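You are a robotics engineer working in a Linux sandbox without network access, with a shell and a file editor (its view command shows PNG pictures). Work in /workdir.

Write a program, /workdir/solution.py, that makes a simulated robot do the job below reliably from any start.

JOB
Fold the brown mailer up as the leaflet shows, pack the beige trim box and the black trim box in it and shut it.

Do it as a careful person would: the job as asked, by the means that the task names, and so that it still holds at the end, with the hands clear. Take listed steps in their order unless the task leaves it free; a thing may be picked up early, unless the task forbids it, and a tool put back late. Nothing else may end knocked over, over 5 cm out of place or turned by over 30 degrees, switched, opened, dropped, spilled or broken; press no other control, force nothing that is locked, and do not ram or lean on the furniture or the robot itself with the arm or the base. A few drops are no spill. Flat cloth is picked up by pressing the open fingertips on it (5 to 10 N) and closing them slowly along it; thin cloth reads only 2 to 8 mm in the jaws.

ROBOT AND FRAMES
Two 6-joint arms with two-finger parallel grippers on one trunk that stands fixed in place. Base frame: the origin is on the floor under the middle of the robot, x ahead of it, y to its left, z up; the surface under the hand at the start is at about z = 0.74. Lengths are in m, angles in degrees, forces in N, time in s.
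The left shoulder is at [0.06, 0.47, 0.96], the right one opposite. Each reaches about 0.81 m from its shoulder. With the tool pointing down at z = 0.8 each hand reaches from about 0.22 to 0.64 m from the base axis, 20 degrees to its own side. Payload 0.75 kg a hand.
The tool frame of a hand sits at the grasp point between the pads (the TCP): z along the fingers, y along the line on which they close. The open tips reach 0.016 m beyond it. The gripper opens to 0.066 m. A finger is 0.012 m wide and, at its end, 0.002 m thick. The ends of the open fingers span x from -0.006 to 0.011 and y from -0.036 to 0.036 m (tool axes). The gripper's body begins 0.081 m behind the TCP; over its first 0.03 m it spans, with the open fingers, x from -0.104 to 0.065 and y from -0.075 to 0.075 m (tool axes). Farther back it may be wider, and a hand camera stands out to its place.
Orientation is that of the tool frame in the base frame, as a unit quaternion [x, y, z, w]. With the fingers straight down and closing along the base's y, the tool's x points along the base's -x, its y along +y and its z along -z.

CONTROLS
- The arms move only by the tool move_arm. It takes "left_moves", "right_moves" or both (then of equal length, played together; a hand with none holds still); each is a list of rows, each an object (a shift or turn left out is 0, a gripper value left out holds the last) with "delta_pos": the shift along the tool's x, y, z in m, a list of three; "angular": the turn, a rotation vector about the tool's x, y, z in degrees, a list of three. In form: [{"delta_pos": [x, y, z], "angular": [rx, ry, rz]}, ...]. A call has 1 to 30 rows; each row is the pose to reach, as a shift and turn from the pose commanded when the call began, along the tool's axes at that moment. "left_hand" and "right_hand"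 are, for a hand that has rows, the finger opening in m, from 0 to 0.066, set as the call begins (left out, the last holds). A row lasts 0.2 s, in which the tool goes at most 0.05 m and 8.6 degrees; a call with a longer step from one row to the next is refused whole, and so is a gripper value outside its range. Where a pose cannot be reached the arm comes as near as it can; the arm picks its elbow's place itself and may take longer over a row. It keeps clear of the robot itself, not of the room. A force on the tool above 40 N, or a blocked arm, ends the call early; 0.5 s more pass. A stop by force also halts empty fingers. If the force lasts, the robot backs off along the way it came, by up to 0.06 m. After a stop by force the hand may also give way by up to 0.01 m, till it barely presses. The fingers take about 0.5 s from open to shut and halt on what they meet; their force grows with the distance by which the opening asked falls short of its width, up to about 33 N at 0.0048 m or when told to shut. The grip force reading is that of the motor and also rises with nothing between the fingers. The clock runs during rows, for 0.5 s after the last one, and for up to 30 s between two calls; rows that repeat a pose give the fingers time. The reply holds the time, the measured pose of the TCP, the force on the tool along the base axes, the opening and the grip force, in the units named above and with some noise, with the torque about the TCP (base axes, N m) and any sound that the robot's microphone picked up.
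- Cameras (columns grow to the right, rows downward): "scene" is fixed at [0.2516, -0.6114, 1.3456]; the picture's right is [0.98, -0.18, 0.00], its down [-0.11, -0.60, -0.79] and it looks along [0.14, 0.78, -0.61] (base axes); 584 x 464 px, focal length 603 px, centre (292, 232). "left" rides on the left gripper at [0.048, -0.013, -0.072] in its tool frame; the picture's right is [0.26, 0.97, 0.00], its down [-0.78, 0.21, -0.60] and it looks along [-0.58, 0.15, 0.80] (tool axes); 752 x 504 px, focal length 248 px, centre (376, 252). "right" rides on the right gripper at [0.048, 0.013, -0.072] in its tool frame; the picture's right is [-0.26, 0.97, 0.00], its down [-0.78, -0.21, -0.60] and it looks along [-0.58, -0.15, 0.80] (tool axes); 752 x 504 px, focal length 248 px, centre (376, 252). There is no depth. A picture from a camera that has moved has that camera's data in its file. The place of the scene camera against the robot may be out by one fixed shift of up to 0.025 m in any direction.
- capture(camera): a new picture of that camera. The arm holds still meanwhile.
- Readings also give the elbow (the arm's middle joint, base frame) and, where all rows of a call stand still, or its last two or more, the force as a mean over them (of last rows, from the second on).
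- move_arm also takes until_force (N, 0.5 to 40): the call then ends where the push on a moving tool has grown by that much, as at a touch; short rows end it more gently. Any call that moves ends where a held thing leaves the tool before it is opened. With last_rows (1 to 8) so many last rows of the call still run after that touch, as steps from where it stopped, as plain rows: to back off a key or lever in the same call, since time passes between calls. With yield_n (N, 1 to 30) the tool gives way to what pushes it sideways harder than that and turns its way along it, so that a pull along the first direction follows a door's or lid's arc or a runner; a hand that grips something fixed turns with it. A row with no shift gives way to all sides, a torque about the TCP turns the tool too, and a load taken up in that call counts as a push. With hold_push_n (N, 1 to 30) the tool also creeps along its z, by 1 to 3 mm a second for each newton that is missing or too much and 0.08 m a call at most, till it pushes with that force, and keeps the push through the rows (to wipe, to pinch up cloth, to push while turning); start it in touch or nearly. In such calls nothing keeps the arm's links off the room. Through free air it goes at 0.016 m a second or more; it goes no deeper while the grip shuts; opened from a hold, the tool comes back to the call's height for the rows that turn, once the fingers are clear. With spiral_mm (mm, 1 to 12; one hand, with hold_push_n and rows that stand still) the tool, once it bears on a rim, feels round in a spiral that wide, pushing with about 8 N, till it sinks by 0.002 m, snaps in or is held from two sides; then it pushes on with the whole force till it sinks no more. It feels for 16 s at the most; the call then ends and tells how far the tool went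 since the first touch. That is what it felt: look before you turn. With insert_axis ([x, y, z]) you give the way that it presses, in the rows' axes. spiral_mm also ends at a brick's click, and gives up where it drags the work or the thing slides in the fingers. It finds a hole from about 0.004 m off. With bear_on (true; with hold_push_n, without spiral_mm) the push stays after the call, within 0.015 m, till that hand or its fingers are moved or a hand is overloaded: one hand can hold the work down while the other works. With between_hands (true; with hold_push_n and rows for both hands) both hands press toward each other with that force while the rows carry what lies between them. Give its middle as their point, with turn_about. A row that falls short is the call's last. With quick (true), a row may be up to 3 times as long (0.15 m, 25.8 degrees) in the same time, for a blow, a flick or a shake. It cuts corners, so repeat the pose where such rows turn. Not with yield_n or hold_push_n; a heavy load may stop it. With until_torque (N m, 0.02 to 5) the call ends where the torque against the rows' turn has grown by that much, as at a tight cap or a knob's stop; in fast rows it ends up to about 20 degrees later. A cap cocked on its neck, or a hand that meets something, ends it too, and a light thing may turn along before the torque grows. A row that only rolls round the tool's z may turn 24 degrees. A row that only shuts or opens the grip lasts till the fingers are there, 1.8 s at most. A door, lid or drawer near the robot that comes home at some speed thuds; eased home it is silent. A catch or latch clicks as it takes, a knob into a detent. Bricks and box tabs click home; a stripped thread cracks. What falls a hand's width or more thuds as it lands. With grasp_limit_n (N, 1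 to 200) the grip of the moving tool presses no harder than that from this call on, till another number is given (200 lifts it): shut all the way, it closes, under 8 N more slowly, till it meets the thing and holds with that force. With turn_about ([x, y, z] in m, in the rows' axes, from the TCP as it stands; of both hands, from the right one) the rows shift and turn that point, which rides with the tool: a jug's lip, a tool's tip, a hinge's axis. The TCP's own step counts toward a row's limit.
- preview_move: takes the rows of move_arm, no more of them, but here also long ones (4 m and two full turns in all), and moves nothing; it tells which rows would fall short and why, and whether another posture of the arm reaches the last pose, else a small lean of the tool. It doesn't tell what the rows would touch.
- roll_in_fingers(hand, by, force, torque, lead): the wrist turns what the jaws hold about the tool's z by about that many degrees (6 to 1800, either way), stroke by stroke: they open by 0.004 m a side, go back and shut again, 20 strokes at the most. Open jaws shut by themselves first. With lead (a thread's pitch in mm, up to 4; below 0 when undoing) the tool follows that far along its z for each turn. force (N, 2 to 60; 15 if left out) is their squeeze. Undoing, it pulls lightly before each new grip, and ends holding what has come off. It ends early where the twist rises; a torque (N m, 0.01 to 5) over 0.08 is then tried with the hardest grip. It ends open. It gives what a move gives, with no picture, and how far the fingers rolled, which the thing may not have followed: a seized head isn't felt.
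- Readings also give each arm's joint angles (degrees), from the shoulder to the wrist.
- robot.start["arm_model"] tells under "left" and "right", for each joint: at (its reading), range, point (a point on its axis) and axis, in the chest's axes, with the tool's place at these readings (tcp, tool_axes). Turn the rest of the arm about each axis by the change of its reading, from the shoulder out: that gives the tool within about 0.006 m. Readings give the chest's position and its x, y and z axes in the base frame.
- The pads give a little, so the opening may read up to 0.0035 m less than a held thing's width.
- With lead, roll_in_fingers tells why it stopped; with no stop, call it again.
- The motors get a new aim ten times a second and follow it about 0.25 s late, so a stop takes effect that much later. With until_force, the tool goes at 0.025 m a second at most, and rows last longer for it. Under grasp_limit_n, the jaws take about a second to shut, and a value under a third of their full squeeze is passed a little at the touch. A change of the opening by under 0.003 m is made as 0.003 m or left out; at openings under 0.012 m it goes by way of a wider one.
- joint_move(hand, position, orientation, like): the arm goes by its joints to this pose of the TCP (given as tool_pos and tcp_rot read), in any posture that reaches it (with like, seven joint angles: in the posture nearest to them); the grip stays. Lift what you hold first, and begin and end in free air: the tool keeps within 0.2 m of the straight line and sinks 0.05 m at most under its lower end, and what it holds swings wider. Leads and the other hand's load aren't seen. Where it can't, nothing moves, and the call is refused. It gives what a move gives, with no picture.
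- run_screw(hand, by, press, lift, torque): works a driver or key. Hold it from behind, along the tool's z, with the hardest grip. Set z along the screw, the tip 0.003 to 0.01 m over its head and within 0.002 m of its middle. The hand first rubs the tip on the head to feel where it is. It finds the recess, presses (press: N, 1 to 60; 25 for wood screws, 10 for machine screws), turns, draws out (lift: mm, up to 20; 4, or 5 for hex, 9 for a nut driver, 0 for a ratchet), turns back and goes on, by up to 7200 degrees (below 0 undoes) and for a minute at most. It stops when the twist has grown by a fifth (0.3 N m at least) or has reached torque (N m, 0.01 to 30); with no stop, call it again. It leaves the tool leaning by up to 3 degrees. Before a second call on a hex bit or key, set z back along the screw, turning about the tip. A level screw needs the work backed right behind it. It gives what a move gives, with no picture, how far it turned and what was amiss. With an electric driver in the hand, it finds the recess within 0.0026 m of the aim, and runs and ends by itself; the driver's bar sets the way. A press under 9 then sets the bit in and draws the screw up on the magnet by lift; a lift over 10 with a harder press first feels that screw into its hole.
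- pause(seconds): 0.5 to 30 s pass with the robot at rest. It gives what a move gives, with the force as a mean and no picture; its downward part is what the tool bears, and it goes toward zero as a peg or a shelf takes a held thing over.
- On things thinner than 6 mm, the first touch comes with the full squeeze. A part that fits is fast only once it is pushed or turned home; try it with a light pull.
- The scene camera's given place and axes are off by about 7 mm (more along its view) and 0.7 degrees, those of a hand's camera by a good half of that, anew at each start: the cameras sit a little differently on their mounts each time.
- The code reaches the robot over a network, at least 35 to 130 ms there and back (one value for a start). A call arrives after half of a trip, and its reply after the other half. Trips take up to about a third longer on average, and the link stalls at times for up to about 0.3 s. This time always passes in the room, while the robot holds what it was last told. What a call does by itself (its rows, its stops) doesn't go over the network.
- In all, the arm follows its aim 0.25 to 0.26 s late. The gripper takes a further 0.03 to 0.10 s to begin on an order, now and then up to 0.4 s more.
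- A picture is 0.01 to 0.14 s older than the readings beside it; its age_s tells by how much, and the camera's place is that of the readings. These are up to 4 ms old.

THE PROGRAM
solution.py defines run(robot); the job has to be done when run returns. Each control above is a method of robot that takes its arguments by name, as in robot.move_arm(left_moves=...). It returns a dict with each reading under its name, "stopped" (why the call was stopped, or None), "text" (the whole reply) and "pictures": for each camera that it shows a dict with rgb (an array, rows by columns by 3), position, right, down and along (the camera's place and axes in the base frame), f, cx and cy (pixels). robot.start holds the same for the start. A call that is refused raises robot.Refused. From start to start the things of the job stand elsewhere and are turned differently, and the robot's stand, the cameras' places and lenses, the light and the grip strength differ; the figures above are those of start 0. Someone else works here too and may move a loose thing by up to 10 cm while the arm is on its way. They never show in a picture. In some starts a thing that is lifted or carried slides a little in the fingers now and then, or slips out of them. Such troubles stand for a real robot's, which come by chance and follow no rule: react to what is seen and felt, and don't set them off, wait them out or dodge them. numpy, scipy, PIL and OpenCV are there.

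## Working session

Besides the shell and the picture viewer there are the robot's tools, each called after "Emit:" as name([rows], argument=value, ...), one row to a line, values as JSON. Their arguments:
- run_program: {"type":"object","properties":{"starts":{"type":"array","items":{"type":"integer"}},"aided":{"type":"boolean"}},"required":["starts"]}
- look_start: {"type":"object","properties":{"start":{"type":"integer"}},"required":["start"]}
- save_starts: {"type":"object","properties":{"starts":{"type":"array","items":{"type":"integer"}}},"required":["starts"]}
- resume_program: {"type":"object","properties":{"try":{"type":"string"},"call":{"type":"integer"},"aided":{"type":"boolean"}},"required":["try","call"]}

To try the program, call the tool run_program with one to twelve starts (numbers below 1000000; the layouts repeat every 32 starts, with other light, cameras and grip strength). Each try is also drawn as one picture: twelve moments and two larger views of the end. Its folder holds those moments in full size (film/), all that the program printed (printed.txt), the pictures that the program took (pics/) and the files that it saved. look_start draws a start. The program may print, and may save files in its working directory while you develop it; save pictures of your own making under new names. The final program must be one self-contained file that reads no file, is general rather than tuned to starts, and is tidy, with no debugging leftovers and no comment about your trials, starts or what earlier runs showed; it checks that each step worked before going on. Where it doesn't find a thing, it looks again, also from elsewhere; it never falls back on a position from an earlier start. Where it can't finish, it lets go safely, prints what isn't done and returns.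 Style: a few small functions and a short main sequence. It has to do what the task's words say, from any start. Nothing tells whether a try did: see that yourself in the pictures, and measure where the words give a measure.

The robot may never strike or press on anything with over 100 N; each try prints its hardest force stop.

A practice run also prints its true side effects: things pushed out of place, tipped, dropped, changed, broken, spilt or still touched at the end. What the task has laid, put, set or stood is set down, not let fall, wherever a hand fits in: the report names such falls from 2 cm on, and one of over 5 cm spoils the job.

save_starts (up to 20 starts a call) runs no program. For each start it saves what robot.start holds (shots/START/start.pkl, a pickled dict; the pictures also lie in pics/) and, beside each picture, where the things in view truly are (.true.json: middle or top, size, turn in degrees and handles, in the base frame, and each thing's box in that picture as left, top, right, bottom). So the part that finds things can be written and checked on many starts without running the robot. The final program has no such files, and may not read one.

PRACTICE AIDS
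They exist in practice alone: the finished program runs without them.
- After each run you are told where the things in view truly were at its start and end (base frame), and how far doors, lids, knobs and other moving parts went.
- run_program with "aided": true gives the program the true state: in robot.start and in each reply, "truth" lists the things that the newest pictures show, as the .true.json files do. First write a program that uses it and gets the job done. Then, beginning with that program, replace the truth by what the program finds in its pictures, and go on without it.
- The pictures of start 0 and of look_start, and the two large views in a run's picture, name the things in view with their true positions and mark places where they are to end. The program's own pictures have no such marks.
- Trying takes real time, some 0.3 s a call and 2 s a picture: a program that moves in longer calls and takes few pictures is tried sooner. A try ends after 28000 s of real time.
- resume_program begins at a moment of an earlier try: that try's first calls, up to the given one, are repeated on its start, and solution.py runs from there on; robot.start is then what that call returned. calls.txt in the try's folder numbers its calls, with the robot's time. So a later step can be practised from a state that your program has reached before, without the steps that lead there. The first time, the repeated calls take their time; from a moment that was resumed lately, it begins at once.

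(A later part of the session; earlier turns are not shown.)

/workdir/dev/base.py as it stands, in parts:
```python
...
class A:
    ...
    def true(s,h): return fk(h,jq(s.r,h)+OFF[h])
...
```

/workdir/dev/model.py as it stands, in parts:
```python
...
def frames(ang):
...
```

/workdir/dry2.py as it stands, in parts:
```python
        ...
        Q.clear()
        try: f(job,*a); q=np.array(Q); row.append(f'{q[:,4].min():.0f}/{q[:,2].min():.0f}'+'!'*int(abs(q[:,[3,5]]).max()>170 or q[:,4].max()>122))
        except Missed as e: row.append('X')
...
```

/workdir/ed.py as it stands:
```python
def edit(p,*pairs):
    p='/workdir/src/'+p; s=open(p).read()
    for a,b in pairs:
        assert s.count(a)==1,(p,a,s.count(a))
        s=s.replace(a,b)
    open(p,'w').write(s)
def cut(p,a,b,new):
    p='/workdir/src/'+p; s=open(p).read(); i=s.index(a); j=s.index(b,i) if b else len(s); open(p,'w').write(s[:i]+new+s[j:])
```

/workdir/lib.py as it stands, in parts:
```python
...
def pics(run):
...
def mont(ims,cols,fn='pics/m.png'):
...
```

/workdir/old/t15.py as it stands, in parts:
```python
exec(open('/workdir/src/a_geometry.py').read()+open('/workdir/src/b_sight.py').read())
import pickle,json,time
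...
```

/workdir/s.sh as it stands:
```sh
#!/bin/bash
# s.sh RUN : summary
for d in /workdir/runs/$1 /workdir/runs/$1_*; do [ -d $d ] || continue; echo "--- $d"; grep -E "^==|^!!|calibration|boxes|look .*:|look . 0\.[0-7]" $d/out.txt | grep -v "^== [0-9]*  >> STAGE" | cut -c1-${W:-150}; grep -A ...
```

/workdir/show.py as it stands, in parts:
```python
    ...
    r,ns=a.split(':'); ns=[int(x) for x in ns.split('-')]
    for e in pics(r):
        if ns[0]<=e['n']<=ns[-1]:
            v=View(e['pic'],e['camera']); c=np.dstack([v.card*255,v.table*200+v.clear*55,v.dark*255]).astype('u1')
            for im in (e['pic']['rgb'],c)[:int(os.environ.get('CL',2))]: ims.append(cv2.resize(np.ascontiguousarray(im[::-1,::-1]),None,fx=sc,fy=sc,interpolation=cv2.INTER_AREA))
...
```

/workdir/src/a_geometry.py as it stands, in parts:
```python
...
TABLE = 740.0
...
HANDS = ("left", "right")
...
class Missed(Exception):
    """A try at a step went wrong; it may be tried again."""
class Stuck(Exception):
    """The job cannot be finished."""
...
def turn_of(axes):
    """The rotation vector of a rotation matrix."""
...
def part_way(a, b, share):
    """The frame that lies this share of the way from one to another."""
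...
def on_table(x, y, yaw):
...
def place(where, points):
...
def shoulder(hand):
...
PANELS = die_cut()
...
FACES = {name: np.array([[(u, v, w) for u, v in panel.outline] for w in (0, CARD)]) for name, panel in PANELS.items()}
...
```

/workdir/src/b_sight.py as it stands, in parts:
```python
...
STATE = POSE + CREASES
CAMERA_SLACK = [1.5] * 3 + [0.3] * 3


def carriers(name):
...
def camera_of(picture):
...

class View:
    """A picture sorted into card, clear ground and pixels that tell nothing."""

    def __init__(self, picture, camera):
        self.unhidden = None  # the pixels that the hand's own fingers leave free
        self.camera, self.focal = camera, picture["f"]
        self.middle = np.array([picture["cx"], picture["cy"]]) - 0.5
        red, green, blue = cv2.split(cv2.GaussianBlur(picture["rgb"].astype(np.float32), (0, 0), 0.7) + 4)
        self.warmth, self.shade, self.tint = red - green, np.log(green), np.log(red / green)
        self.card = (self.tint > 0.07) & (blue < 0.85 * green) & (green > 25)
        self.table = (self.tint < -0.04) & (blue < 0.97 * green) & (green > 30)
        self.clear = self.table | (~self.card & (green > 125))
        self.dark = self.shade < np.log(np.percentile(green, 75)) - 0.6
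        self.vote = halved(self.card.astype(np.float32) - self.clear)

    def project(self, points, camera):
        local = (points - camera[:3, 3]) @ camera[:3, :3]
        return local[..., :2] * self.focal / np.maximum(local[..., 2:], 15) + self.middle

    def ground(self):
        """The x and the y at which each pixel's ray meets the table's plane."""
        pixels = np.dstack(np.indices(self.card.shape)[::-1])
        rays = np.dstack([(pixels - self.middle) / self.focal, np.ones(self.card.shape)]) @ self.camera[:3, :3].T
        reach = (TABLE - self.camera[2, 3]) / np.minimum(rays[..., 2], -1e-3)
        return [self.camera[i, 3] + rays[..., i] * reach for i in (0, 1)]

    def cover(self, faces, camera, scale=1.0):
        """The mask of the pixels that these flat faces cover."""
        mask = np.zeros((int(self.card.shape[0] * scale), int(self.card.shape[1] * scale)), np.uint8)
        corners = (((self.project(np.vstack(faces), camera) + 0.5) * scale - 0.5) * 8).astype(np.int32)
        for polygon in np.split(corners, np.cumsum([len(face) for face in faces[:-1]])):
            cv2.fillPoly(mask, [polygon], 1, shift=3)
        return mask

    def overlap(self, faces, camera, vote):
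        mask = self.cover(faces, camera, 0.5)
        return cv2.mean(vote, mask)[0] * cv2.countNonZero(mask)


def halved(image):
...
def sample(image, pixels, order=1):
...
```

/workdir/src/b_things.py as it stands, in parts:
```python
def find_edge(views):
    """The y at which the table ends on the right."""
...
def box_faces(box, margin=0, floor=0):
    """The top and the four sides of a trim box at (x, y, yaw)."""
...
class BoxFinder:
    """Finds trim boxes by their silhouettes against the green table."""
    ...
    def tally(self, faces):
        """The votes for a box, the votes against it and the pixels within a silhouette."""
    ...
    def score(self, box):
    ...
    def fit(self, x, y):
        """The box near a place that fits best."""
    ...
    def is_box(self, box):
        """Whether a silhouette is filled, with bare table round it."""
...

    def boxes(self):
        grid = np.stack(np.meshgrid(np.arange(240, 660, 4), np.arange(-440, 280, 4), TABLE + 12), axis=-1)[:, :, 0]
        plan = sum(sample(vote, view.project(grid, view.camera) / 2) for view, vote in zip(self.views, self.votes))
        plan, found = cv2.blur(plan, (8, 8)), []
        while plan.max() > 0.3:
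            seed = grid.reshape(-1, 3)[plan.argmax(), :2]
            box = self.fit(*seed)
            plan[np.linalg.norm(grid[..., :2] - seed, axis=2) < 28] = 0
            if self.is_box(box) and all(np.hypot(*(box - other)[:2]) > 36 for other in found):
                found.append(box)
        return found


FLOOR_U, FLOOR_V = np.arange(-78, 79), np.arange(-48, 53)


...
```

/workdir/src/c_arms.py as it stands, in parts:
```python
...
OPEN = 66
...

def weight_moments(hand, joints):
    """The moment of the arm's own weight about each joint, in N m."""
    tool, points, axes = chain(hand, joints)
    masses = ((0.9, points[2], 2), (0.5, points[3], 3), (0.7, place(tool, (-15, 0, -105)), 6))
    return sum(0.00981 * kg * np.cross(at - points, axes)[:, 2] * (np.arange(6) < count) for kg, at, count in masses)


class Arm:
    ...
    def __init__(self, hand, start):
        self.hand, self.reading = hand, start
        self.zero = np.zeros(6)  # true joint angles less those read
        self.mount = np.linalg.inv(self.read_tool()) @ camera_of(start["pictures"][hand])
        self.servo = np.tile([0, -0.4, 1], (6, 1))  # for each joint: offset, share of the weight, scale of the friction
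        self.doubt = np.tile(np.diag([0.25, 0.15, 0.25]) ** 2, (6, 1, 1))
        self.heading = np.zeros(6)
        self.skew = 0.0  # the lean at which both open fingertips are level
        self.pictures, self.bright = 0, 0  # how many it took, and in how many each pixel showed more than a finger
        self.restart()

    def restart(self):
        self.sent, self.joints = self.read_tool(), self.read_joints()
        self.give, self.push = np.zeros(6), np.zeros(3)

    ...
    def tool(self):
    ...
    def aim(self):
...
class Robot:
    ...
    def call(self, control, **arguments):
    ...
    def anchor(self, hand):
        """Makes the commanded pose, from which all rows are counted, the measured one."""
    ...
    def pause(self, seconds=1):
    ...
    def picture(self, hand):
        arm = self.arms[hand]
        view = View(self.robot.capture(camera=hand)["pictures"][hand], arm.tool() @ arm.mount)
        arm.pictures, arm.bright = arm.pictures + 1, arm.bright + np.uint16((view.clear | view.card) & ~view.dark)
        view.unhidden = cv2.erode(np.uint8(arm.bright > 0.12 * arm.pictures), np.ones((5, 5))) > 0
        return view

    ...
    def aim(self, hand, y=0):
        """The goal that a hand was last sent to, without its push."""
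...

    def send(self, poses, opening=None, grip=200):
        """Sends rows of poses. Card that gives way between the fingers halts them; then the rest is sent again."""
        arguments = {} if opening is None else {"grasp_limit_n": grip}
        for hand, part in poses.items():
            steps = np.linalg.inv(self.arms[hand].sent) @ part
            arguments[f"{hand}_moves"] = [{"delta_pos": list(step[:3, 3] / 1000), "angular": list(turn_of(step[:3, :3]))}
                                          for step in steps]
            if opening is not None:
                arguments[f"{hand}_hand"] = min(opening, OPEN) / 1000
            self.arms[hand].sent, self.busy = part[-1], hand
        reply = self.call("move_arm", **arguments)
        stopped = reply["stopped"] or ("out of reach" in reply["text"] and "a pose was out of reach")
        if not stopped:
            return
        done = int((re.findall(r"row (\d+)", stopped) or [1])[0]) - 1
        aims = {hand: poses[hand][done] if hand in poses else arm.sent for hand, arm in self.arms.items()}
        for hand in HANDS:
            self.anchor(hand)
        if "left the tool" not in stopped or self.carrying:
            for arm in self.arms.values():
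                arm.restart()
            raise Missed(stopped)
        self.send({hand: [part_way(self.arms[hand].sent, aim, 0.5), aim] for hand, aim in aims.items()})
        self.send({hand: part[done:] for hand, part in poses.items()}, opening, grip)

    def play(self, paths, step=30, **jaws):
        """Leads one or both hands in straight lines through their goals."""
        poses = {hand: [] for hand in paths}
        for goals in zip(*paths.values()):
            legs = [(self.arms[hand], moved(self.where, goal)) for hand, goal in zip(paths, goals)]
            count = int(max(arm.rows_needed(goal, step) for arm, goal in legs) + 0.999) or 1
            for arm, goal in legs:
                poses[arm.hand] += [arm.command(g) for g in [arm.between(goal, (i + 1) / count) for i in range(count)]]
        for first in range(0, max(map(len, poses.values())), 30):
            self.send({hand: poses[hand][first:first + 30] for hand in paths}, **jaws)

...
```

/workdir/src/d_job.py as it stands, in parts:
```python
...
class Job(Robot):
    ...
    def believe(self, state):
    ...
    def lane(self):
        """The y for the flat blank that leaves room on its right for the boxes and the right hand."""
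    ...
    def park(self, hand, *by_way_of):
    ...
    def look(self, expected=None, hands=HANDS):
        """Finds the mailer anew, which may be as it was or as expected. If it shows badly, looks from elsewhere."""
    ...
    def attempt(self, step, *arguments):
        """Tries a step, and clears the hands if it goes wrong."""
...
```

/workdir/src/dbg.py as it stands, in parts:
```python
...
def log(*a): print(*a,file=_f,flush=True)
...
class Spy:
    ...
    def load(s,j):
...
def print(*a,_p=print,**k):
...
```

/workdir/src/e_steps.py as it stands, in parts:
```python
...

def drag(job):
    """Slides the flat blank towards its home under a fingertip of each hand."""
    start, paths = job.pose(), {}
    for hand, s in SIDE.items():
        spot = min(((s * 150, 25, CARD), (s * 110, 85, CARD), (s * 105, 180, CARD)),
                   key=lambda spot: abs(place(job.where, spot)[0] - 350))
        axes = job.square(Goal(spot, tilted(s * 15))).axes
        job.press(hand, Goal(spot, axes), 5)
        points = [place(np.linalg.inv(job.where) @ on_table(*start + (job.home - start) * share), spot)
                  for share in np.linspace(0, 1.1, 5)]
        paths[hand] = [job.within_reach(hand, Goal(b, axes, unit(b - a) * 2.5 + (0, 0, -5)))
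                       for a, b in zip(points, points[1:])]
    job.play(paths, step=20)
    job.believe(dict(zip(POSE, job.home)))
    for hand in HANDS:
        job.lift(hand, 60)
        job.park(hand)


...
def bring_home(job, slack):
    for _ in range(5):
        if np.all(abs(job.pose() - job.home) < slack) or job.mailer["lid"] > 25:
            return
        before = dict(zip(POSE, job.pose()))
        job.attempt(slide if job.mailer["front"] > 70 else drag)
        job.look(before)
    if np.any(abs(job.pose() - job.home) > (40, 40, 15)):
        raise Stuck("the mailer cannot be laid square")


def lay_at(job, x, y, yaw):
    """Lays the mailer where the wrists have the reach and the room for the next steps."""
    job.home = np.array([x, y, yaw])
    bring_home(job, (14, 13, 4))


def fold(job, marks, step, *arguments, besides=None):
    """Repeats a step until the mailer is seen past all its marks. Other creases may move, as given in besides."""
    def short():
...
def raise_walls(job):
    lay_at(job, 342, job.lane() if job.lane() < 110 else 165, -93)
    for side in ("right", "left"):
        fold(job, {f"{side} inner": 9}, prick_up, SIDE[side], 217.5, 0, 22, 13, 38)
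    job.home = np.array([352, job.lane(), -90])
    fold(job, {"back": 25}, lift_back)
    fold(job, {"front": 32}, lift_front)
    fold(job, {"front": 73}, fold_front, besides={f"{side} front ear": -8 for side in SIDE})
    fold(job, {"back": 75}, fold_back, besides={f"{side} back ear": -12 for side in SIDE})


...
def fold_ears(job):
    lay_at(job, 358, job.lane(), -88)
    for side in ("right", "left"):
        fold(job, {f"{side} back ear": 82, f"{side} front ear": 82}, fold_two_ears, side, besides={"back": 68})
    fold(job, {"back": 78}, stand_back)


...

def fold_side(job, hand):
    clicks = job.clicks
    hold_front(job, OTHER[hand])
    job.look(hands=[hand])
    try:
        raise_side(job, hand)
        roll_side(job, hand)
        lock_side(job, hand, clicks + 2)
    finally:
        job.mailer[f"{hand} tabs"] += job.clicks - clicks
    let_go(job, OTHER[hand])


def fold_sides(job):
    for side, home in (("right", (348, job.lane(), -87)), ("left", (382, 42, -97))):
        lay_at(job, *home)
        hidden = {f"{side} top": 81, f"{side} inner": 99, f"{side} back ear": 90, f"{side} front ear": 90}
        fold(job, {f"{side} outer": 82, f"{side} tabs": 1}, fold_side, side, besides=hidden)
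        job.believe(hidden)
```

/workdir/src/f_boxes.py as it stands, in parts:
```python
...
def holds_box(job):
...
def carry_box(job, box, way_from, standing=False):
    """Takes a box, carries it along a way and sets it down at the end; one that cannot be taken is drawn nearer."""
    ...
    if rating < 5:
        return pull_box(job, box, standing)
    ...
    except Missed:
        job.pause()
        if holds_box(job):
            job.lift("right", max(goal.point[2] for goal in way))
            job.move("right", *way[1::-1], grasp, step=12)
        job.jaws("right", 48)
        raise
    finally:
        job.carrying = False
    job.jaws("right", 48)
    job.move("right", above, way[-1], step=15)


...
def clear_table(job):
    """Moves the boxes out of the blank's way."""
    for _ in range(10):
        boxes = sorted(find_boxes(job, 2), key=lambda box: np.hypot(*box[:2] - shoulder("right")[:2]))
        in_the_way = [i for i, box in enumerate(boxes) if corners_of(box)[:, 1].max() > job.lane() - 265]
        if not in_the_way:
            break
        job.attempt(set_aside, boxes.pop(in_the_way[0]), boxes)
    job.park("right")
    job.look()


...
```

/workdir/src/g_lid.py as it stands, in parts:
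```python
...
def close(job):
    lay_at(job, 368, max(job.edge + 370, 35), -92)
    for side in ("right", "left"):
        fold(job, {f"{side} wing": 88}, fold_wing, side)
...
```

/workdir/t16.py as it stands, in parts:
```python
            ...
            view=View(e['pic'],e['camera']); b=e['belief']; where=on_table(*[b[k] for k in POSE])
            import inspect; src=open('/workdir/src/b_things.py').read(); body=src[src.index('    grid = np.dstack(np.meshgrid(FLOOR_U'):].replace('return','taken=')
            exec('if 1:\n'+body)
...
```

View /workdir/pics/m.png

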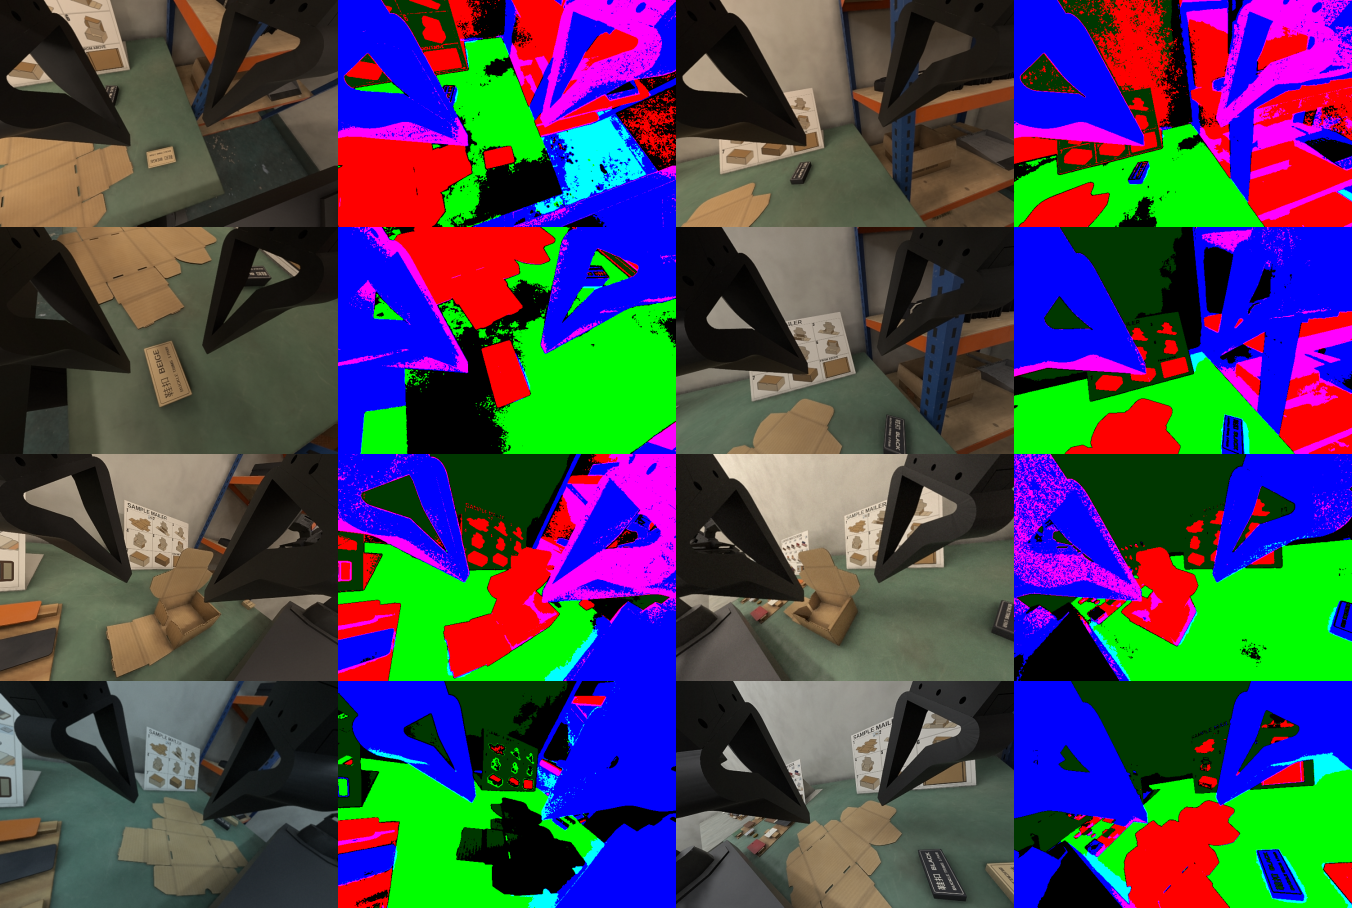

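Emit:
save_starts(starts=[35,43,200,201,202,203,204,205,206,207,208,209,210,211,212,213,214,215,216,217])

```text
shots/35: start.pkl, pics/000_scene.true.json, pics/000_right.true.json, pics/000_left.true.json
shots/43: start.pkl, pics/000_scene.true.json, pics/000_right.true.json, pics/000_left.true.json
shots/200: start.pkl, pics/000_scene.true.json, pics/000_right.true.json, pics/000_left.true.json
shots/201: start.pkl, pics/000_scene.true.json, pics/000_right.true.json, pics/000_left.true.json
shots/202: start.pkl, pics/000_scene.true.json, pics/000_right.true.json, pics/000_left.true.json
shots/203: start.pkl, pics/000_scene.true.json, pics/000_right.true.json, pics/000_left.true.json
shots/204: start.pkl, pics/000_scene.true.json, pics/000_right.true.json, pics/000_left.true.json
shots/205: start.pkl, pics/000_scene.true.json, pics/000_right.true.json, pics/000_left.true.json
shots/206: start.pkl, pics/000_scene.true.json, pics/000_right.true.json, pics/000_left.true.json
shots/207: start.pkl, pics/000_scene.true.json, pics/000_right.true.json, pics/000_left.true.json
shots/208: start.pkl, pics/000_scene.true.json, pics/000_right.true.json, pics/000_left.true.json
shots/209: start.pkl, pics/000_scene.true.json, pics/000_right.true.json, pics/000_left.true.json
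shots/210: start.pkl, pics/000_scene.true.json, pics/000_right.true.json, pics/000_left.true.json
shots/211: start.pkl, pics/000_scene.true.json, pics/000_right.true.json, pics/000_left.true.json
shots/212: start.pkl, pics/000_scene.true.json, pics/000_right.true.json, pics/000_left.true.json
shots/213: start.pkl, pics/000_scene.true.json, pics/000_right.true.json, pics/000_left.true.json
shots/214: start.pkl, pics/000_scene.true.json, pics/000_right.true.json, pics/000_left.true.json
shots/215: start.pkl, pics/000_scene.true.json, pics/000_right.true.json, pics/000_left.true.json
shots/216: start.pkl, pics/000_scene.true.json, pics/000_right.true.json, pics/000_left.true.json
shots/217: start.pkl, pics/000_scene.true.json, pics/000_right.true.json, pics/000_left.true.json
```

```bash
cd /workdir; ls shots | tr '\n' ' '; python3 - <<'E'
import pickle,glob
m=pickle.load(open(glob.glob('/workdir/shots/*/start.pkl')[0],'rb'))['arm_model']['left']
print(m['range'])
E
```

```text
0 1 10 11 12 13 14 15 16 17 18 19 2 20 200 201 202 203 204 205 206 207 208 209 21 210 211 212 213 214 215 216 217 22 23 24 25 26 27 28 29 3 30 31 35 4 43 5 6 7 8 9 [[-175.0, 175.0], [-104.0, 70.0], [0.0, 0.0], [2.0, 178.0], [-175.0, 175.0], [-105.0, 126.0], [-175.0, 175.0]]
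```

```bash
cd /workdir; cat > t17.py <<'E'
from lib import *
import json
R=[]
for d in sorted(glob.glob('shots/*'),key=lambda d:int(d[6:])):
    st=pickle.load(open(d+'/start.pkl','rb')); T=[t for c in ('scene','left','right') for t in (lambda j:j if isinstance(j,list) else j.get('things',j))(json.load(open(f'{d}/pics/000_{c}.true.json'))) if t['name']=='brown mailer']
    if not T: continue
    W=on_table(T[0]['centre'][0]*1000,T[0]['centre'][1]*1000,T[0]['yaw'])
    for h in HANDS:
        p=st['pictures'][h]; v=View(p,camera_of(p)); x,y=v.ground(); c=cv2.GaussianBlur(p['rgb'].astype('f4'),(0,0),.7)+4
        m=v.cover([place(W,FACES[n][0]) for n in PANELS],v.camera); lit=cv2.erode(np.uint8(~v.dark),np.ones((7,7)))>0
        card=(cv2.erode(m,np.ones((41,41)))>0)&lit; tab=(cv2.dilate(m,np.ones((61,61)))==0)&lit&(x>230)&(x<580)&(y>-200)&(y<420)
        rg,bg=np.log(c[...,0]/c[...,1]),np.log(c[...,2]/c[...,1])
        if card.sum()>500 and tab.sum()>2000:
            R.append([int(d[6:]),h=='left',*np.percentile(rg[tab],[50,85]),np.median(bg[tab]),np.median(c[...,1][tab]),*np.percentile(rg[card],[10,50]),np.median(bg[card]),np.median(c[...,1][card])])
R=np.array(R); print(len(R)); print('table rg50 rg85 bg g | card rg10 rg50 bg g')
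print(np.percentile(R[:,2:],[0,5,50,95,100],axis=0))
D=np.c_[R[:,3]-R[:,2],R[:,6]-R[:,2],R[:,7]-R[:,2],R[:,8]-R[:,4],R[:,9]/R[:,5]]; print('rel'); print(np.percentile(D,[0,5,50,95,100],axis=0))
print(R[np.isin(R[:,0],[35,43])]); print(np.corrcoef(R[:,2],R[:,4])[0,1])
E
python3 t17.py
```

```text
93
table rg50 rg85 bg g | card rg10 rg50 bg g
[[ -0.3   -0.27  -0.27  85.85   0.03   0.04  -0.41 119.01]
 [ -0.21  -0.18  -0.24  91.28   0.11   0.12  -0.39 124.83]
 [ -0.16  -0.13  -0.17 115.23   0.16   0.17  -0.32 148.42]
 [ -0.1    0.11  -0.12 147.05   0.21   0.22  -0.26 186.75]
 [ -0.04   0.16  -0.07 170.67   0.26   0.27  -0.23 200.6 ]]
rel
[[ 0.01  0.28  0.28 -0.2   0.96]
 [ 0.02  0.29  0.3  -0.17  0.99]
 [ 0.03  0.32  0.33 -0.15  1.33]
 [ 0.27  0.34  0.35 -0.13  1.47]
 [ 0.29  0.35  0.36 -0.13  1.51]]
[[ 35.     1.    -0.16   0.12  -0.22  91.93   0.18   0.19  -0.37 125.29]
 [ 35.     0.    -0.06  -0.02  -0.26 106.94   0.26   0.26  -0.41 147.06]
 [ 43.     1.    -0.3   -0.27  -0.07 102.16   0.03   0.04  -0.23 128.29]
 [ 43.     0.    -0.18  -0.16  -0.13 112.89   0.15   0.15  -0.29 145.06]]
-0.6001065066000756
```

```bash
cd /workdir; python3 - <<'E'
from ed import *
cut('b_sight.py','class View:','    def project','''class View:
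    """A picture sorted into card, clear ground and pixels that tell nothing.

    casts holds the colour casts of this camera's pictures so far, and this one's is added.
    """

    def __init__(self, picture, camera, casts):
        self.unhidden = None  # the pixels that the hand's own fingers leave free
        self.camera, self.focal = camera, picture["f"]
        self.middle = np.array([picture["cx"], picture["cy"]]) - 0.5
        colours = cv2.GaussianBlur(picture["rgb"].astype(np.float32), (0, 0), 0.7) + 4
        self.shade = np.log(colours[..., 1])
        self.dark = self.shade < np.percentile(self.shade, 75) - 0.6
        casts += self.cast(colours)
        red, green, blue = cv2.split(np.float32(colours / np.exp(np.median(casts or [0], axis=0))))
        self.warmth, self.tint = red - green, np.log(red / green)
        self.card = (self.tint > 0.07) & (blue < 0.85 * green) & (green > 25)
        self.table = (self.tint < -0.04) & (blue < 0.97 * green) & (green > 30)
        self.clear = self.table | (~self.card & (green > 125))
        self.vote = halved(self.card.astype(np.float32) - self.clear)

    def cast(self, colours):
        """How far the table's hue is off its usual green, if enough of it shows."""
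        x, y = self.ground()
        lit = colours[~self.dark & (abs(x - 400) < 170) & (abs(y - 110) < 310)]
        if len(lit) < 5000:
            return []
        hues = np.log(lit / lit[:, 1:2])
        return [np.median(hues[hues[:, 0] < np.percentile(hues[:, 0], 10) + 0.12], axis=0) - TABLE_HUE]

''')
edit('b_sight.py',('''np.indices(self.card.shape)''','''np.indices(self.shade.shape)'''),('np.ones(self.card.shape)]','np.ones(self.shade.shape)]'),
('''CAMERA_SLACK = [1.5] * 3 + [0.3] * 3
''','''CAMERA_SLACK = [1.5] * 3 + [0.3] * 3
TABLE_HUE = (-0.16, 0, -0.17)  # the logarithms of its red, green and blue over its green
'''))
edit('c_arms.py',('arm.tool() @ arm.mount)\n','arm.tool() @ arm.mount, arm.casts)\n'),
('''        self.restart()

    def restart''','''        self.casts = []
        self.restart()

    def restart'''),
('''        for first in range(0, max(map(len, poses.values())), 30):
            self.send({hand: poses[hand][first:first + 30] for hand in paths}, **jaws)''','''        for first in range(0, max(map(len, poses.values())), 26):
            self.send({hand: poses[hand][first:first + 26] for hand in paths}, **jaws)'''))
cut('c_arms.py','    def send(','    def play(','''    def send(self, poses, opening=None, grip=200):
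        """Sends rows of poses. Card that gives way between the fingers halts them; then the rest is sent again."""
        arguments = {} if opening is None else {"grasp_limit_n": grip}
        lead_in = np.linspace(0, 1, int(max(strides(self.arms[hand].sent, poses[hand][0]) for hand in poses)) + 2)[1:-1]
        poses = {hand: [part_way(self.arms[hand].sent, part[0], share) for share in lead_in] + part
                 for hand, part in poses.items()}
        for hand, part in poses.items():
            steps = np.linalg.inv(self.arms[hand].sent) @ part
            arguments[f"{hand}_moves"] = [{"delta_pos": list(step[:3, 3] / 1000), "angular": list(turn_of(step[:3, :3]))}
                                          for step in steps]
            if opening is not None:
                arguments[f"{hand}_hand"] = min(opening, OPEN) / 1000
            self.arms[hand].sent, self.busy = part[-1], hand
        reply = self.call("move_arm", **arguments)
        if reply["stopped"]:
            done = int((re.findall(r"row (\\d+)", reply["stopped"]) or [1])[0]) - 1
            aims = {hand: poses[hand][done] if hand in poses else arm.sent for hand, arm in self.arms.items()}
            for hand in HANDS:
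                self.anchor(hand)
            if "left the tool" not in reply["stopped"] or self.carrying:
                raise Missed(reply["stopped"])
            self.send({hand: [aim, aim] for hand, aim in aims.items()})
            self.send({hand: part[done:] for hand, part in poses.items()}, opening, grip)
        for hand in poses:
            if f"{hand} hand out of reach" in reply["text"]:
                self.anchor(hand)
                if strides(self.arms[hand].sent, poses[hand][-1]) > 1.2:
                    raise Missed(f"the {hand} hand fell short")

''')
edit('c_arms.py',('''def weight_moments''','''def strides(a, b):
    """How many of the longest rows lie between two tool frames."""
    step = np.linalg.inv(a) @ b
    return max(np.linalg.norm(step[:3, 3]) / 48, np.linalg.norm(turn_of(step[:3, :3])) / 8.3)


def weight_moments'''),
('''    def restart(self):
''','''    def restart(self):
        """Takes the measured pose for the aim."""
'''))
edit('f_boxes.py',('''        job.pause()
        if holds_box(job):
''','''        job.pause()
        job.arms["right"].restart()
        if holds_box(job):
'''),
('''        if not in_the_way:
            break
        job.attempt(set_aside, boxes.pop(in_the_way[0]), boxes)
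    job.park("right")
    job.look()
''','''        if not in_the_way:
            job.park("right")
            return job.look()
        job.attempt(set_aside, boxes.pop(in_the_way[0]), boxes)
    raise Stuck("a trim box stays in the way")
'''),('''    for _ in range(10):
        boxes = sorted''','''    for _ in range(12):
        boxes = sorted'''))
edit('e_steps.py',('''    finally:
        job.mailer[f"{hand} tabs"] += job.clicks - clicks
''','''    finally:
        if job.clicks > clicks:
            job.believe(locked(hand))
'''),
('''def fold_side(job, hand):''','''def locked(side):
    """How a side's creases stand once its tabs have clicked home."""
    angles = {"tabs": 1, "outer": 90, "top": 82, "inner": 97, "back ear": 90, "front ear": 90}
    return {f"{side} {name}": angle for name, angle in angles.items()}


def fold_side(job, hand):'''))
cut('e_steps.py','        hidden = {f"{side} top"',None,'''        fold(job, {f"{side} outer": 82, f"{side} tabs": 1}, fold_side, side, besides=locked(side))
        job.believe(locked(side))
''')
E
sed -i "s/row.append(f'{q\[:,4\].min():.0f}\/{q\[:,2\].min():.0f}'/row.append(f'{q[:,4].min():.0f}\/{q[:,1].max():.0f}'/" dry2.py; ./mk.sh x1.py
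python3 dry2.py prickR,liftB,liftF,foldF,foldB,earsR,earsL,stand,sideR "[(x,y,a) for x in (340,370) for y in (45,90,142,158) for a in (-97,-90,-83)]"; python3 dry2.py sideL "[(x,y,a) for x in (360,400) for y in (26,) for a in (-104,-90)]" | paste - - - - -;  python3 dry2.py wingR,wingL,tuck,lid "[(x,y,a) for x in (385,) for y in (20,140,156) for a in (-99,-85)]"
```

```text
                prickR   liftB   liftF   foldF   foldB   earsR   earsL   stand   sideR
(340 45 -97)     37/54   23/48   27/43   20/43   18/68   13/41   16/45   16/56   10/43
(340 45 -90)     37/55   22/45   32/45   15/45   25/59   19/45   21/40   21/49   15/42
(340 45 -83)     37/55   22/44   33/47   10/47   23/52   16/50   17/37   27/44   16/41
(340 90 -97)     36/63   30/51   31/48   21/48   18/64   11/44   18/43   18/53   11/51
(340 90 -90)     36/64   29/51   36/50   16/50   25/57   18/48   23/39   23/47   17/49
(340 90 -83)     36/65   29/51   36/53   11/53   25/51   19/54   19/39   29/42   19/48
(340 142 -97)    30/64   36/61   36/57   23/57   20/62   9/49!   24/46   24/52   12/63
(340 142 -90)    27/70   36/60   36/59   19/59   26/55   13/53   26/46   28/46   19/60
(340 142 -83)        X   36/60   36/62   14/62   28/49   18/60   21/47   33/47   23/58
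(340 158 -97)    30/60   36/64   36/60   24/60   21/62   9/50!   26/48   26/52   12/69
(340 158 -90)    26/64   36/64   36/62   20/62   27/55   11/55   27/48   30/48   20/65
(340 158 -83)    23/68   36/64   36/64   15/64   30/49   16/62   22/49   34/49   24/62
(370 45 -97)     38/57   25/52   30/46   23/46       X   15/44   19/48   19/62   13/45
(370 45 -90)     38/58   24/48   36/48   18/48   28/66   22/48   25/44   25/54   18/44
(370 45 -83)     38/59   25/47   33/50   12/50   26/57   19/54   19/39   31/48   19/43
(370 90 -97)     37/68   32/53   35/51   24/51   21/74   14/47   22/47   22/59   14/53
(370 90 -90)     37/69   31/53   37/54   18/54   28/63   19/52   27/42   27/52   20/51
(370 90 -83)     37/71   32/53   37/57   13/57   28/55   21/58   21/42   32/46   21/50
(370 142 -97)    34/71   37/64   37/60   26/60   23/71   10/51   27/48   27/58   15/66
(370 142 -90)        X   37/64   37/63   21/63   30/61   13/57   29/48   31/51   22/63
(370 142 -83)        X   37/64   37/64   16/64   31/54   19/65   24/49   36/49   24/61
(370 158 -97)    33/64   36/64   38/64   26/64   24/71    7/53   29/51   29/57       X
(370 158 -90)    30/70   38/65   38/64   22/64   31/60   11/59   30/51   33/51   23/70
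(370 158 -83)        X   38/65   38/65   17/65   32/54   18/68   24/52   38/52   25/66
                 sideL	(360 26 -104)    12/41	(360 26 -90)     13/35	(400 26 -104)    16/45	(400 26 -90)     17/38
                 wingR   wingL    tuck     lid
(385 20 -99)     33/34   40/42       X       X
(385 20 -85)     40/42   40/37   39/44   36/47
(385 140 -99)    26/44   38/49   13/41   17/41
(385 140 -85)    38/60       X   27/46   23/46
(385 156 -99)    26/47   38/54   12/43   16/43
(385 156 -85)    38/66       X   26/48   21/48
```

```bash
cd /workdir; python3 - <<'E'
from ed import *
edit('e_steps.py',('''    for _ in range(5):
        if not short():
            return
        bring_home(job, (22, 16, 7))
''','''    for slack in (LOOSE, LOOSE, TIGHT, TIGHT, TIGHT):
        if not short():
            return
        bring_home(job, slack)
'''),('bring_home(job, (14, 13, 4))','bring_home(job, TIGHT)'),
('''def drag(job):''','''TIGHT, LOOSE = (14, 13, 4), (22, 16, 7)  # how far it may be off in x, y and yaw


def drag(job):'''),
('''    fold(job, {"back": 75}, fold_back''','''    lay_at(job, 352, job.lane(), -87)
    fold(job, {"back": 75}, fold_back'''),
('lay_at(job, 358, job.lane(), -88)','lay_at(job, 362, job.lane(), -87)'))
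edit('g_lid.py',('''    lay_at(job, 368, max(job.edge + 370, 35), -92)
''','''    y = max(job.edge + 370, 38)
    lay_at(job, 368, y, -87 - y / 20)
'''))
E
cat >> lib.py <<'E'
def views(run):
    C={h:[] for h in HANDS}; N={h:0 for h in HANDS}; B=dict(N)
    for e in pics(run):
        h=e['h']; v=View(e['pic'],e['camera'],C[h]); N[h]+=1; B[h]=B[h]+np.uint16((v.clear|v.card)&~v.dark)
        v.unhidden=cv2.erode(np.uint8(B[h]>.12*N[h]),np.ones((5,5)))>0; e['cast']=np.median(C[h] or [0],axis=0); e['casts']=C[h]; yield e,v
E
sed -i "s/for e in pics(r):/for e,v in views(r):/; s/v=View(e\['pic'\],e\['camera'\]); //" show.py
cat > t18.py <<'E'
from lib import *
for r in sys.argv[1:]:
    V=[]; edge=None; out=[]; k=0
    for e,v in views(r):
        if 'survey' in e['who']:
            V.append(v)
            if len(V)==2 and k<4:
                k+=1; edge=edge or find_edge(V); F=BoxFinder(V,e['belief'],edge); T=[np.array(b['centre'][:2])*1000 for b in e['boxes']]
                out.append(' '.join((lambda d,i,g:f'{"OK" if d<9 else str(b.round())}:{i[0]/i[2]:.2f}/{i[0]:.0f}')(min(np.hypot(*(b[:2]-t)) for t in T),F.tally(box_faces(b)),0) for b in F.boxes()))
            if len(V)==2: V=[]
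        if e['h']=='right': c=e
    print(r,edge,c['cast'],np.std(c['casts'],0),' | '.join(out))
E
python3 t18.py 115_start35 115_start39 115_start13 115_start8 115_start61 115_start16; SC=.3 COLS=6 python3 show.py 115_start35:87-95 115_start43:0-9 115_start39:113 >/dev/null; python3 - <<'E'
import glob,json,numpy as np
B=set()
for f in glob.glob('/workdir/shots/*/pics/*.true.json'):
    j=json.load(open(f)); j=j if isinstance(j,list) else j.get('things',j)
    B|={tuple(np.round(np.array(t['centre'][:2])*1000)) for t in j if t['name']=='trim box'}
B=np.array(list(B)); print(len(B),B.min(0),B.max(0),np.hypot(*(B-(60,-470)).T).max())
E
```

```text
115_start35 -280.0 [ 0.11  0.   -0.09] [0.01 0.   0.01] OK:0.59/502 OK:0.98/591 | OK:0.58/499 OK:0.98/583 | OK:0.62/508 OK:0.97/588 | OK:0.62/515 OK:0.98/591
115_start39 -336.0 [ 0.04  0.   -0.02] [0.04 0.   0.02] OK:0.88/1282 OK:0.95/623 | OK:0.88/1284 [676. 178. 117.]:0.54/372 OK:0.92/555 | OK:0.88/1556 [683. 182. 113.]:0.59/412 OK:0.95/552 | OK:0.87/1590 [685. 184. 115.]:0.55/378 OK:0.94/566
115_start13 -232.0 [-0.01  0.   -0.  ] [0.01 0.   0.01] OK:0.84/806 OK:0.98/978 | OK:0.83/796 OK:0.98/623 | [428. -40.  61.]:0.64/884 OK:0.98/610 | OK:0.86/813 OK:0.98/613
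115_start8 -281.0 [ 0.01  0.   -0.01] [0.04 0.   0.02] OK:0.93/568 OK:0.80/867 | OK:0.93/573 OK:0.84/1230 | OK:0.93/574 OK:0.88/540 | OK:0.94/734 OK:0.87/534
115_start61 -239.0 [-0.05  0.    0.03] [0.01 0.   0.01] OK:0.84/943 OK:0.55/586 | OK:0.56/597 OK:0.84/542 | OK:0.69/954 OK:0.82/544 | OK:0.86/1175 OK:0.84/541
115_start16 -437.0 [ 0.05  0.   -0.05] [0.01 0.   0.  ] OK:0.95/1024 OK:0.56/529 | OK:0.56/526 OK:0.89/588 [ 273. -421.  154.]:0.51/361
68 [ 270. -342.] [629.  16.] 688.2165356920742
```

View /workdir/pics/m.png

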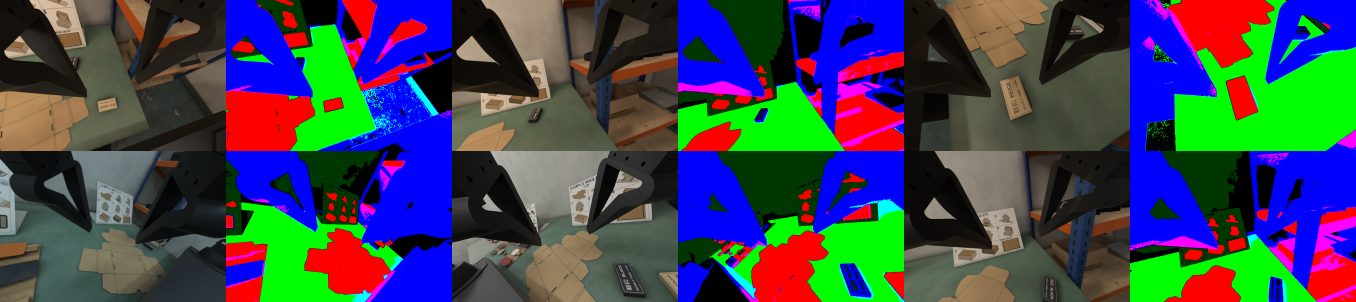

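```bash
cd /workdir; python3 - <<'E'
from ed import *
cut('b_things.py','    def boxes(self):','\n\nFLOOR_U','''    def boxes(self):
        """The boxes within the right hand's reach, two at the most."""
        grid = np.stack(np.meshgrid(np.arange(240, 660, 4), np.arange(-440, 280, 4), TABLE + 12), axis=-1)[:, :, 0]
        plan = sum(sample(vote, view.project(grid, view.camera) / 2) for view, vote in zip(self.views, self.votes))
        plan, found = cv2.blur(plan, (8, 8)), []
        while plan.max() > 0.3 and len(found) < 2:
            seed = grid.reshape(-1, 3)[plan.argmax(), :2]
            box = self.fit(*seed)
            plan[np.linalg.norm(grid[..., :2] - seed, axis=2) < 28] = 0
            if self.is_box(box) and np.hypot(*box[:2] - shoulder("right")[:2]) < 770:
                found.append(box)
                for view, vote in zip(self.views, self.votes):
                    vote[(view.cover(box_faces(box, 4), view.camera, 0.5) > 0) & (vote > 0)] = 0
        return found
''')
E
sed -i 's/out.append(/BB=F.boxes(); F=BoxFinder(V,e["belief"],edge); out.append(/; s/for b in F.boxes()/for b in BB/; s/k<4/k<7/' t18.py;  python3 t18.py 115_start35 115_start39 115_start13 115_start8 115_start61 115_start16 115_start1/ 114_start2 114_start6 2>&1 | sed 's/:[0-9.]*\/[0-9]*//g'; W=150 ./s.sh 115_start13 | head -14;  W=150 ./s.sh 115_start8 | grep -B3 -A3 "held up"; grep -B6 "held up" runs/115_start8/out.txt | cut -c1-150
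```

```text
115_start35 -280.0 [ 0.11  0.   -0.09] [0.01 0.   0.01] OK OK | OK OK | OK OK | OK OK | OK OK | OK OK | OK OK
115_start39 -336.0 [ 0.04  0.   -0.02] [0.04 0.   0.02] OK [ 302. -206.   76.] | OK OK | OK OK | OK OK | OK OK | OK OK | OK OK
115_start13 -232.0 [-0.01  0.   -0.  ] [0.01 0.   0.01] OK OK | OK OK | [428. -40.  61.] OK | OK OK | OK OK | OK | 
115_start8 -281.0 [ 0.01  0.   -0.01] [0.04 0.   0.02] OK OK | OK OK | OK OK | OK OK | OK OK | OK OK | OK OK
115_start61 -239.0 [-0.05  0.    0.03] [0.01 0.   0.01] OK OK | OK OK | OK OK | OK OK | OK OK | OK OK | OK
115_start16 -437.0 [ 0.05  0.   -0.05] [0.01 0.   0.  ] OK OK | OK OK
Traceback (most recent call last):
  File "/workdir/t18.py", line 4, in <module>
    for e,v in views(r):
               ~~~~~^^^
  File "/workdir/lib.py", line 17, in views
    for e in pics(run):
             ~~~~^^^^^
  File "/workdir/lib.py", line 5, in pics
    L=pickle.load(open(glob.glob(f'/workdir/runs/{run}*/pics.pkl')[0],'rb'))
                       ~~~~~~~~~~~~~~~~~~~~~~~~~~~~~~~~~~~~~~~~~~~^^^
IndexError: list index out of range
--- /workdir/runs/115_start13
== 0 x=311 y=225 yaw=-110 >> STAGE come to the table
calibration True [12, 12] gauge (-7.5 -0.8 0.3) (-0.4 -0.2 0.2 0.9 2.4 -0.8) (0.3 -0.2 0.7 0.1 0.4 -0.6)
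#92 boxes edge -232.0 (512 -82 52) (374 -126 101) true (379 -127 750 -168 0) (517 -83 750 145 0)
== 92  >> set_aside  
#112 boxes edge -232.0 (512 -80 53) (284 -181 179) true (290 -182 750 -90 0) (517 -83 750 145 0)
== 112  >> set_aside  
!! 121 set_aside: the box is not in the jaws
#133 boxes edge -232.0 (428 -40 61) (284 -182 181) true (290 -182 750 -90 0) (437 -39 750 146 0)
== 133  >> set_aside  
#153 boxes edge -232.0 (352 -181 2) (284 -182 2) true (290 -182 750 -90 0) (360 -183 750 -89 0)
== 158  >> drag 
== 175 x=331 y=177 yaw=-102 >> drag 
== 193 x=345 y=165 yaw=-95 >> prick_up 1 217.5 0
== 281 y=82 bearL=21 back=40 >> lift_front 
== 281  >> prick_up -1 133.5 -81
== 314 x=362 y=71 yaw=-96 fearL=22 front=16 >> drag 
!! 323 drag: the right hand is held up
== 335  >> drag 
== 352 x=358 y=90 yaw=-91 back=37 >> lift_front 
== 371 x=363 y=87 yaw=-94 front=40 >> fold_front 
#318 bear_on<press l (-149 25 6) e(1 0 1) F(1 -1 9) 
.319 travel<press r (151 25 64) e(1 0 1) 
.320 reach<press r (151 24 11) e(1 -1 -1) F(0 -1 3) 
.321 reach<press r (151 23 11) e(1 -2 -2) F(4 -3 0) 
.322 reach<press r (147 27 16) e(-3 2 3) F(-3 2 -5) 
.323 reach<press r (154 22 10) e(4 -3 -3) F(-1 -1 1) 
!! 323 drag: the right hand is held up
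```

```bash
cd /workdir; cat > reachstat.py <<'E'
import re,sys,glob,numpy as np
S=[]
for f in glob.glob(f'/workdir/runs/{sys.argv[1]}_*/out.txt'):
    cur=[]
    for l in open(f):
        m=re.match(r'[#.]\d+ reach<\S+ . \(.*?\) e\((.*?)\)',l)
        if m: cur.append(np.linalg.norm([float(x) for x in m[1].split()]))
        elif cur: S.append(cur); cur=[]
for k in range(5):
    v=[s[k] for s in S if len(s)>k]
    if v: print(k,len(v),np.percentile(v,[50,90,100]).round(1))
print('final',np.percentile([s[-1] for s in S],[50,90,99]).round(1))
E
python3 reachstat.py 115; python3 - <<'E'
from lib import *
V=[(e,v) for e,v in views('115_start39') if 'survey' in e['who']][:2]
F=BoxFinder([v for e,v in V],V[0][0]['belief'],-336); ims=[]
for (e,v),vote in zip(V[:1],F.votes):
    im=e['pic']['rgb'].copy(); 
    for b,c in (((302,-206,76),(255,0,0)),((286,-201,79),(0,255,255))): cv2.polylines(im,[v.project(box_faces(b)[0],v.camera).astype('i4')],True,c)
    ims+=[im[::-1,::-1],cv2.resize(np.dstack([np.uint8(vote*127+127)]*3),(752,504))[::-1,::-1]]
mont([cv2.resize(np.ascontiguousarray(i),None,fx=.7,fy=.7) for i in ims],2)
E
```

```text
0 308 [ 1.4  2.4 16.8]
1 82 [ 1.6  3.7 16.3]
2 33 [ 1.7  9.7 16.8]
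3 14 [ 3.1 19.3 20.8]
final [1.4 1.7 9. ]
```

View /workdir/pics/m.png

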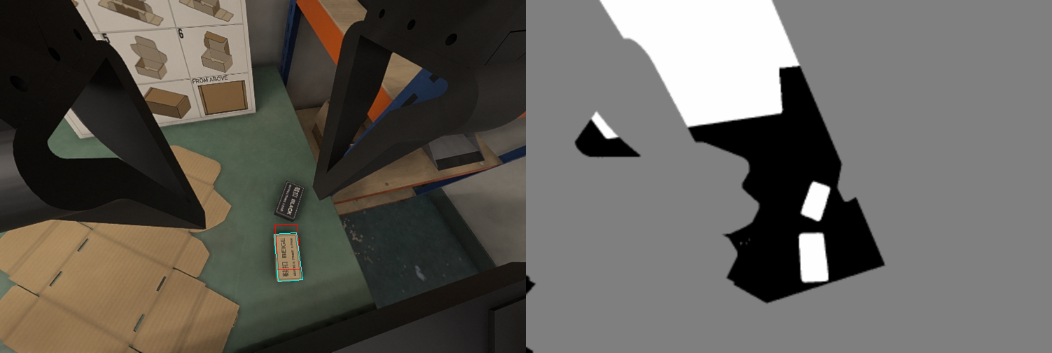

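```bash
cd /workdir; python3 - <<'E'
from lib import *
V=[(e,v) for e,v in views('115_start39') if 'survey' in e['who']][:2]
F=BoxFinder([v for e,v in V],V[0][0]['belief'],-336)
for b in ((302,-206,76),(286,-201,79)): print([round(v.overlap(box_faces(b),v.camera,vote)) for v,vote in zip(F.views,F.votes)],V[1][1].project(box_faces(b)[0],V[1][1].camera).round().tolist())
_f=F.fit
def fit(x,y): r=_f(x,y); print('seed',x,y,r,F.score(r),F.is_box(r)); return r
F.fit=fit; F.boxes()
E
grep -h -A4 "reach<" runs/115_start{1,8,13,16,61,39}/out.txt | grep -E "reach<.* e\(.*-?[0-9]{2}.*\) F" | cut -c1-140 | head
```

```text
[365, 0] [[231.0, -19.0], [283.0, -21.0], [238.0, -215.0], [156.0, -216.0]]
[603, 0] [[224.0, -48.0], [280.0, -54.0], [217.0, -295.0], [127.0, -287.0]]
seed 656.0 -208.0 [ 676. -184.  170.] 523.0 False
seed 656.0 -180.0 [ 672. -164.    1.] 540.0 False
seed 652.0 -152.0 [ 676. -108.   16.] 558.75 False
seed 652.0 -124.0 [670. -96. 173.] 570.75 False
seed 656.0 -96.0 [672. -64.  -1.] 594.0 False
seed 656.0 -68.0 [668. -39. 173.] 621.0 False
seed 652.0 -40.0 [676. -24. 173.] 621.25 False
seed 652.0 -12.0 [668. -34.  -9.] 629.5 False
seed 384.0 -236.0 [ 382. -238.   52.] 1193.25 True
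seed 408.0 -252.0 [ 388. -240.   60.] -148.75 False
seed 656.0 176.0 [678. 164. 167.] 394.75 False
seed 656.0 16.0 [672. -27.   2.] 627.25 False
seed 360.0 -220.0 [ 302. -206.   76.] 364.50000000000006 True
```

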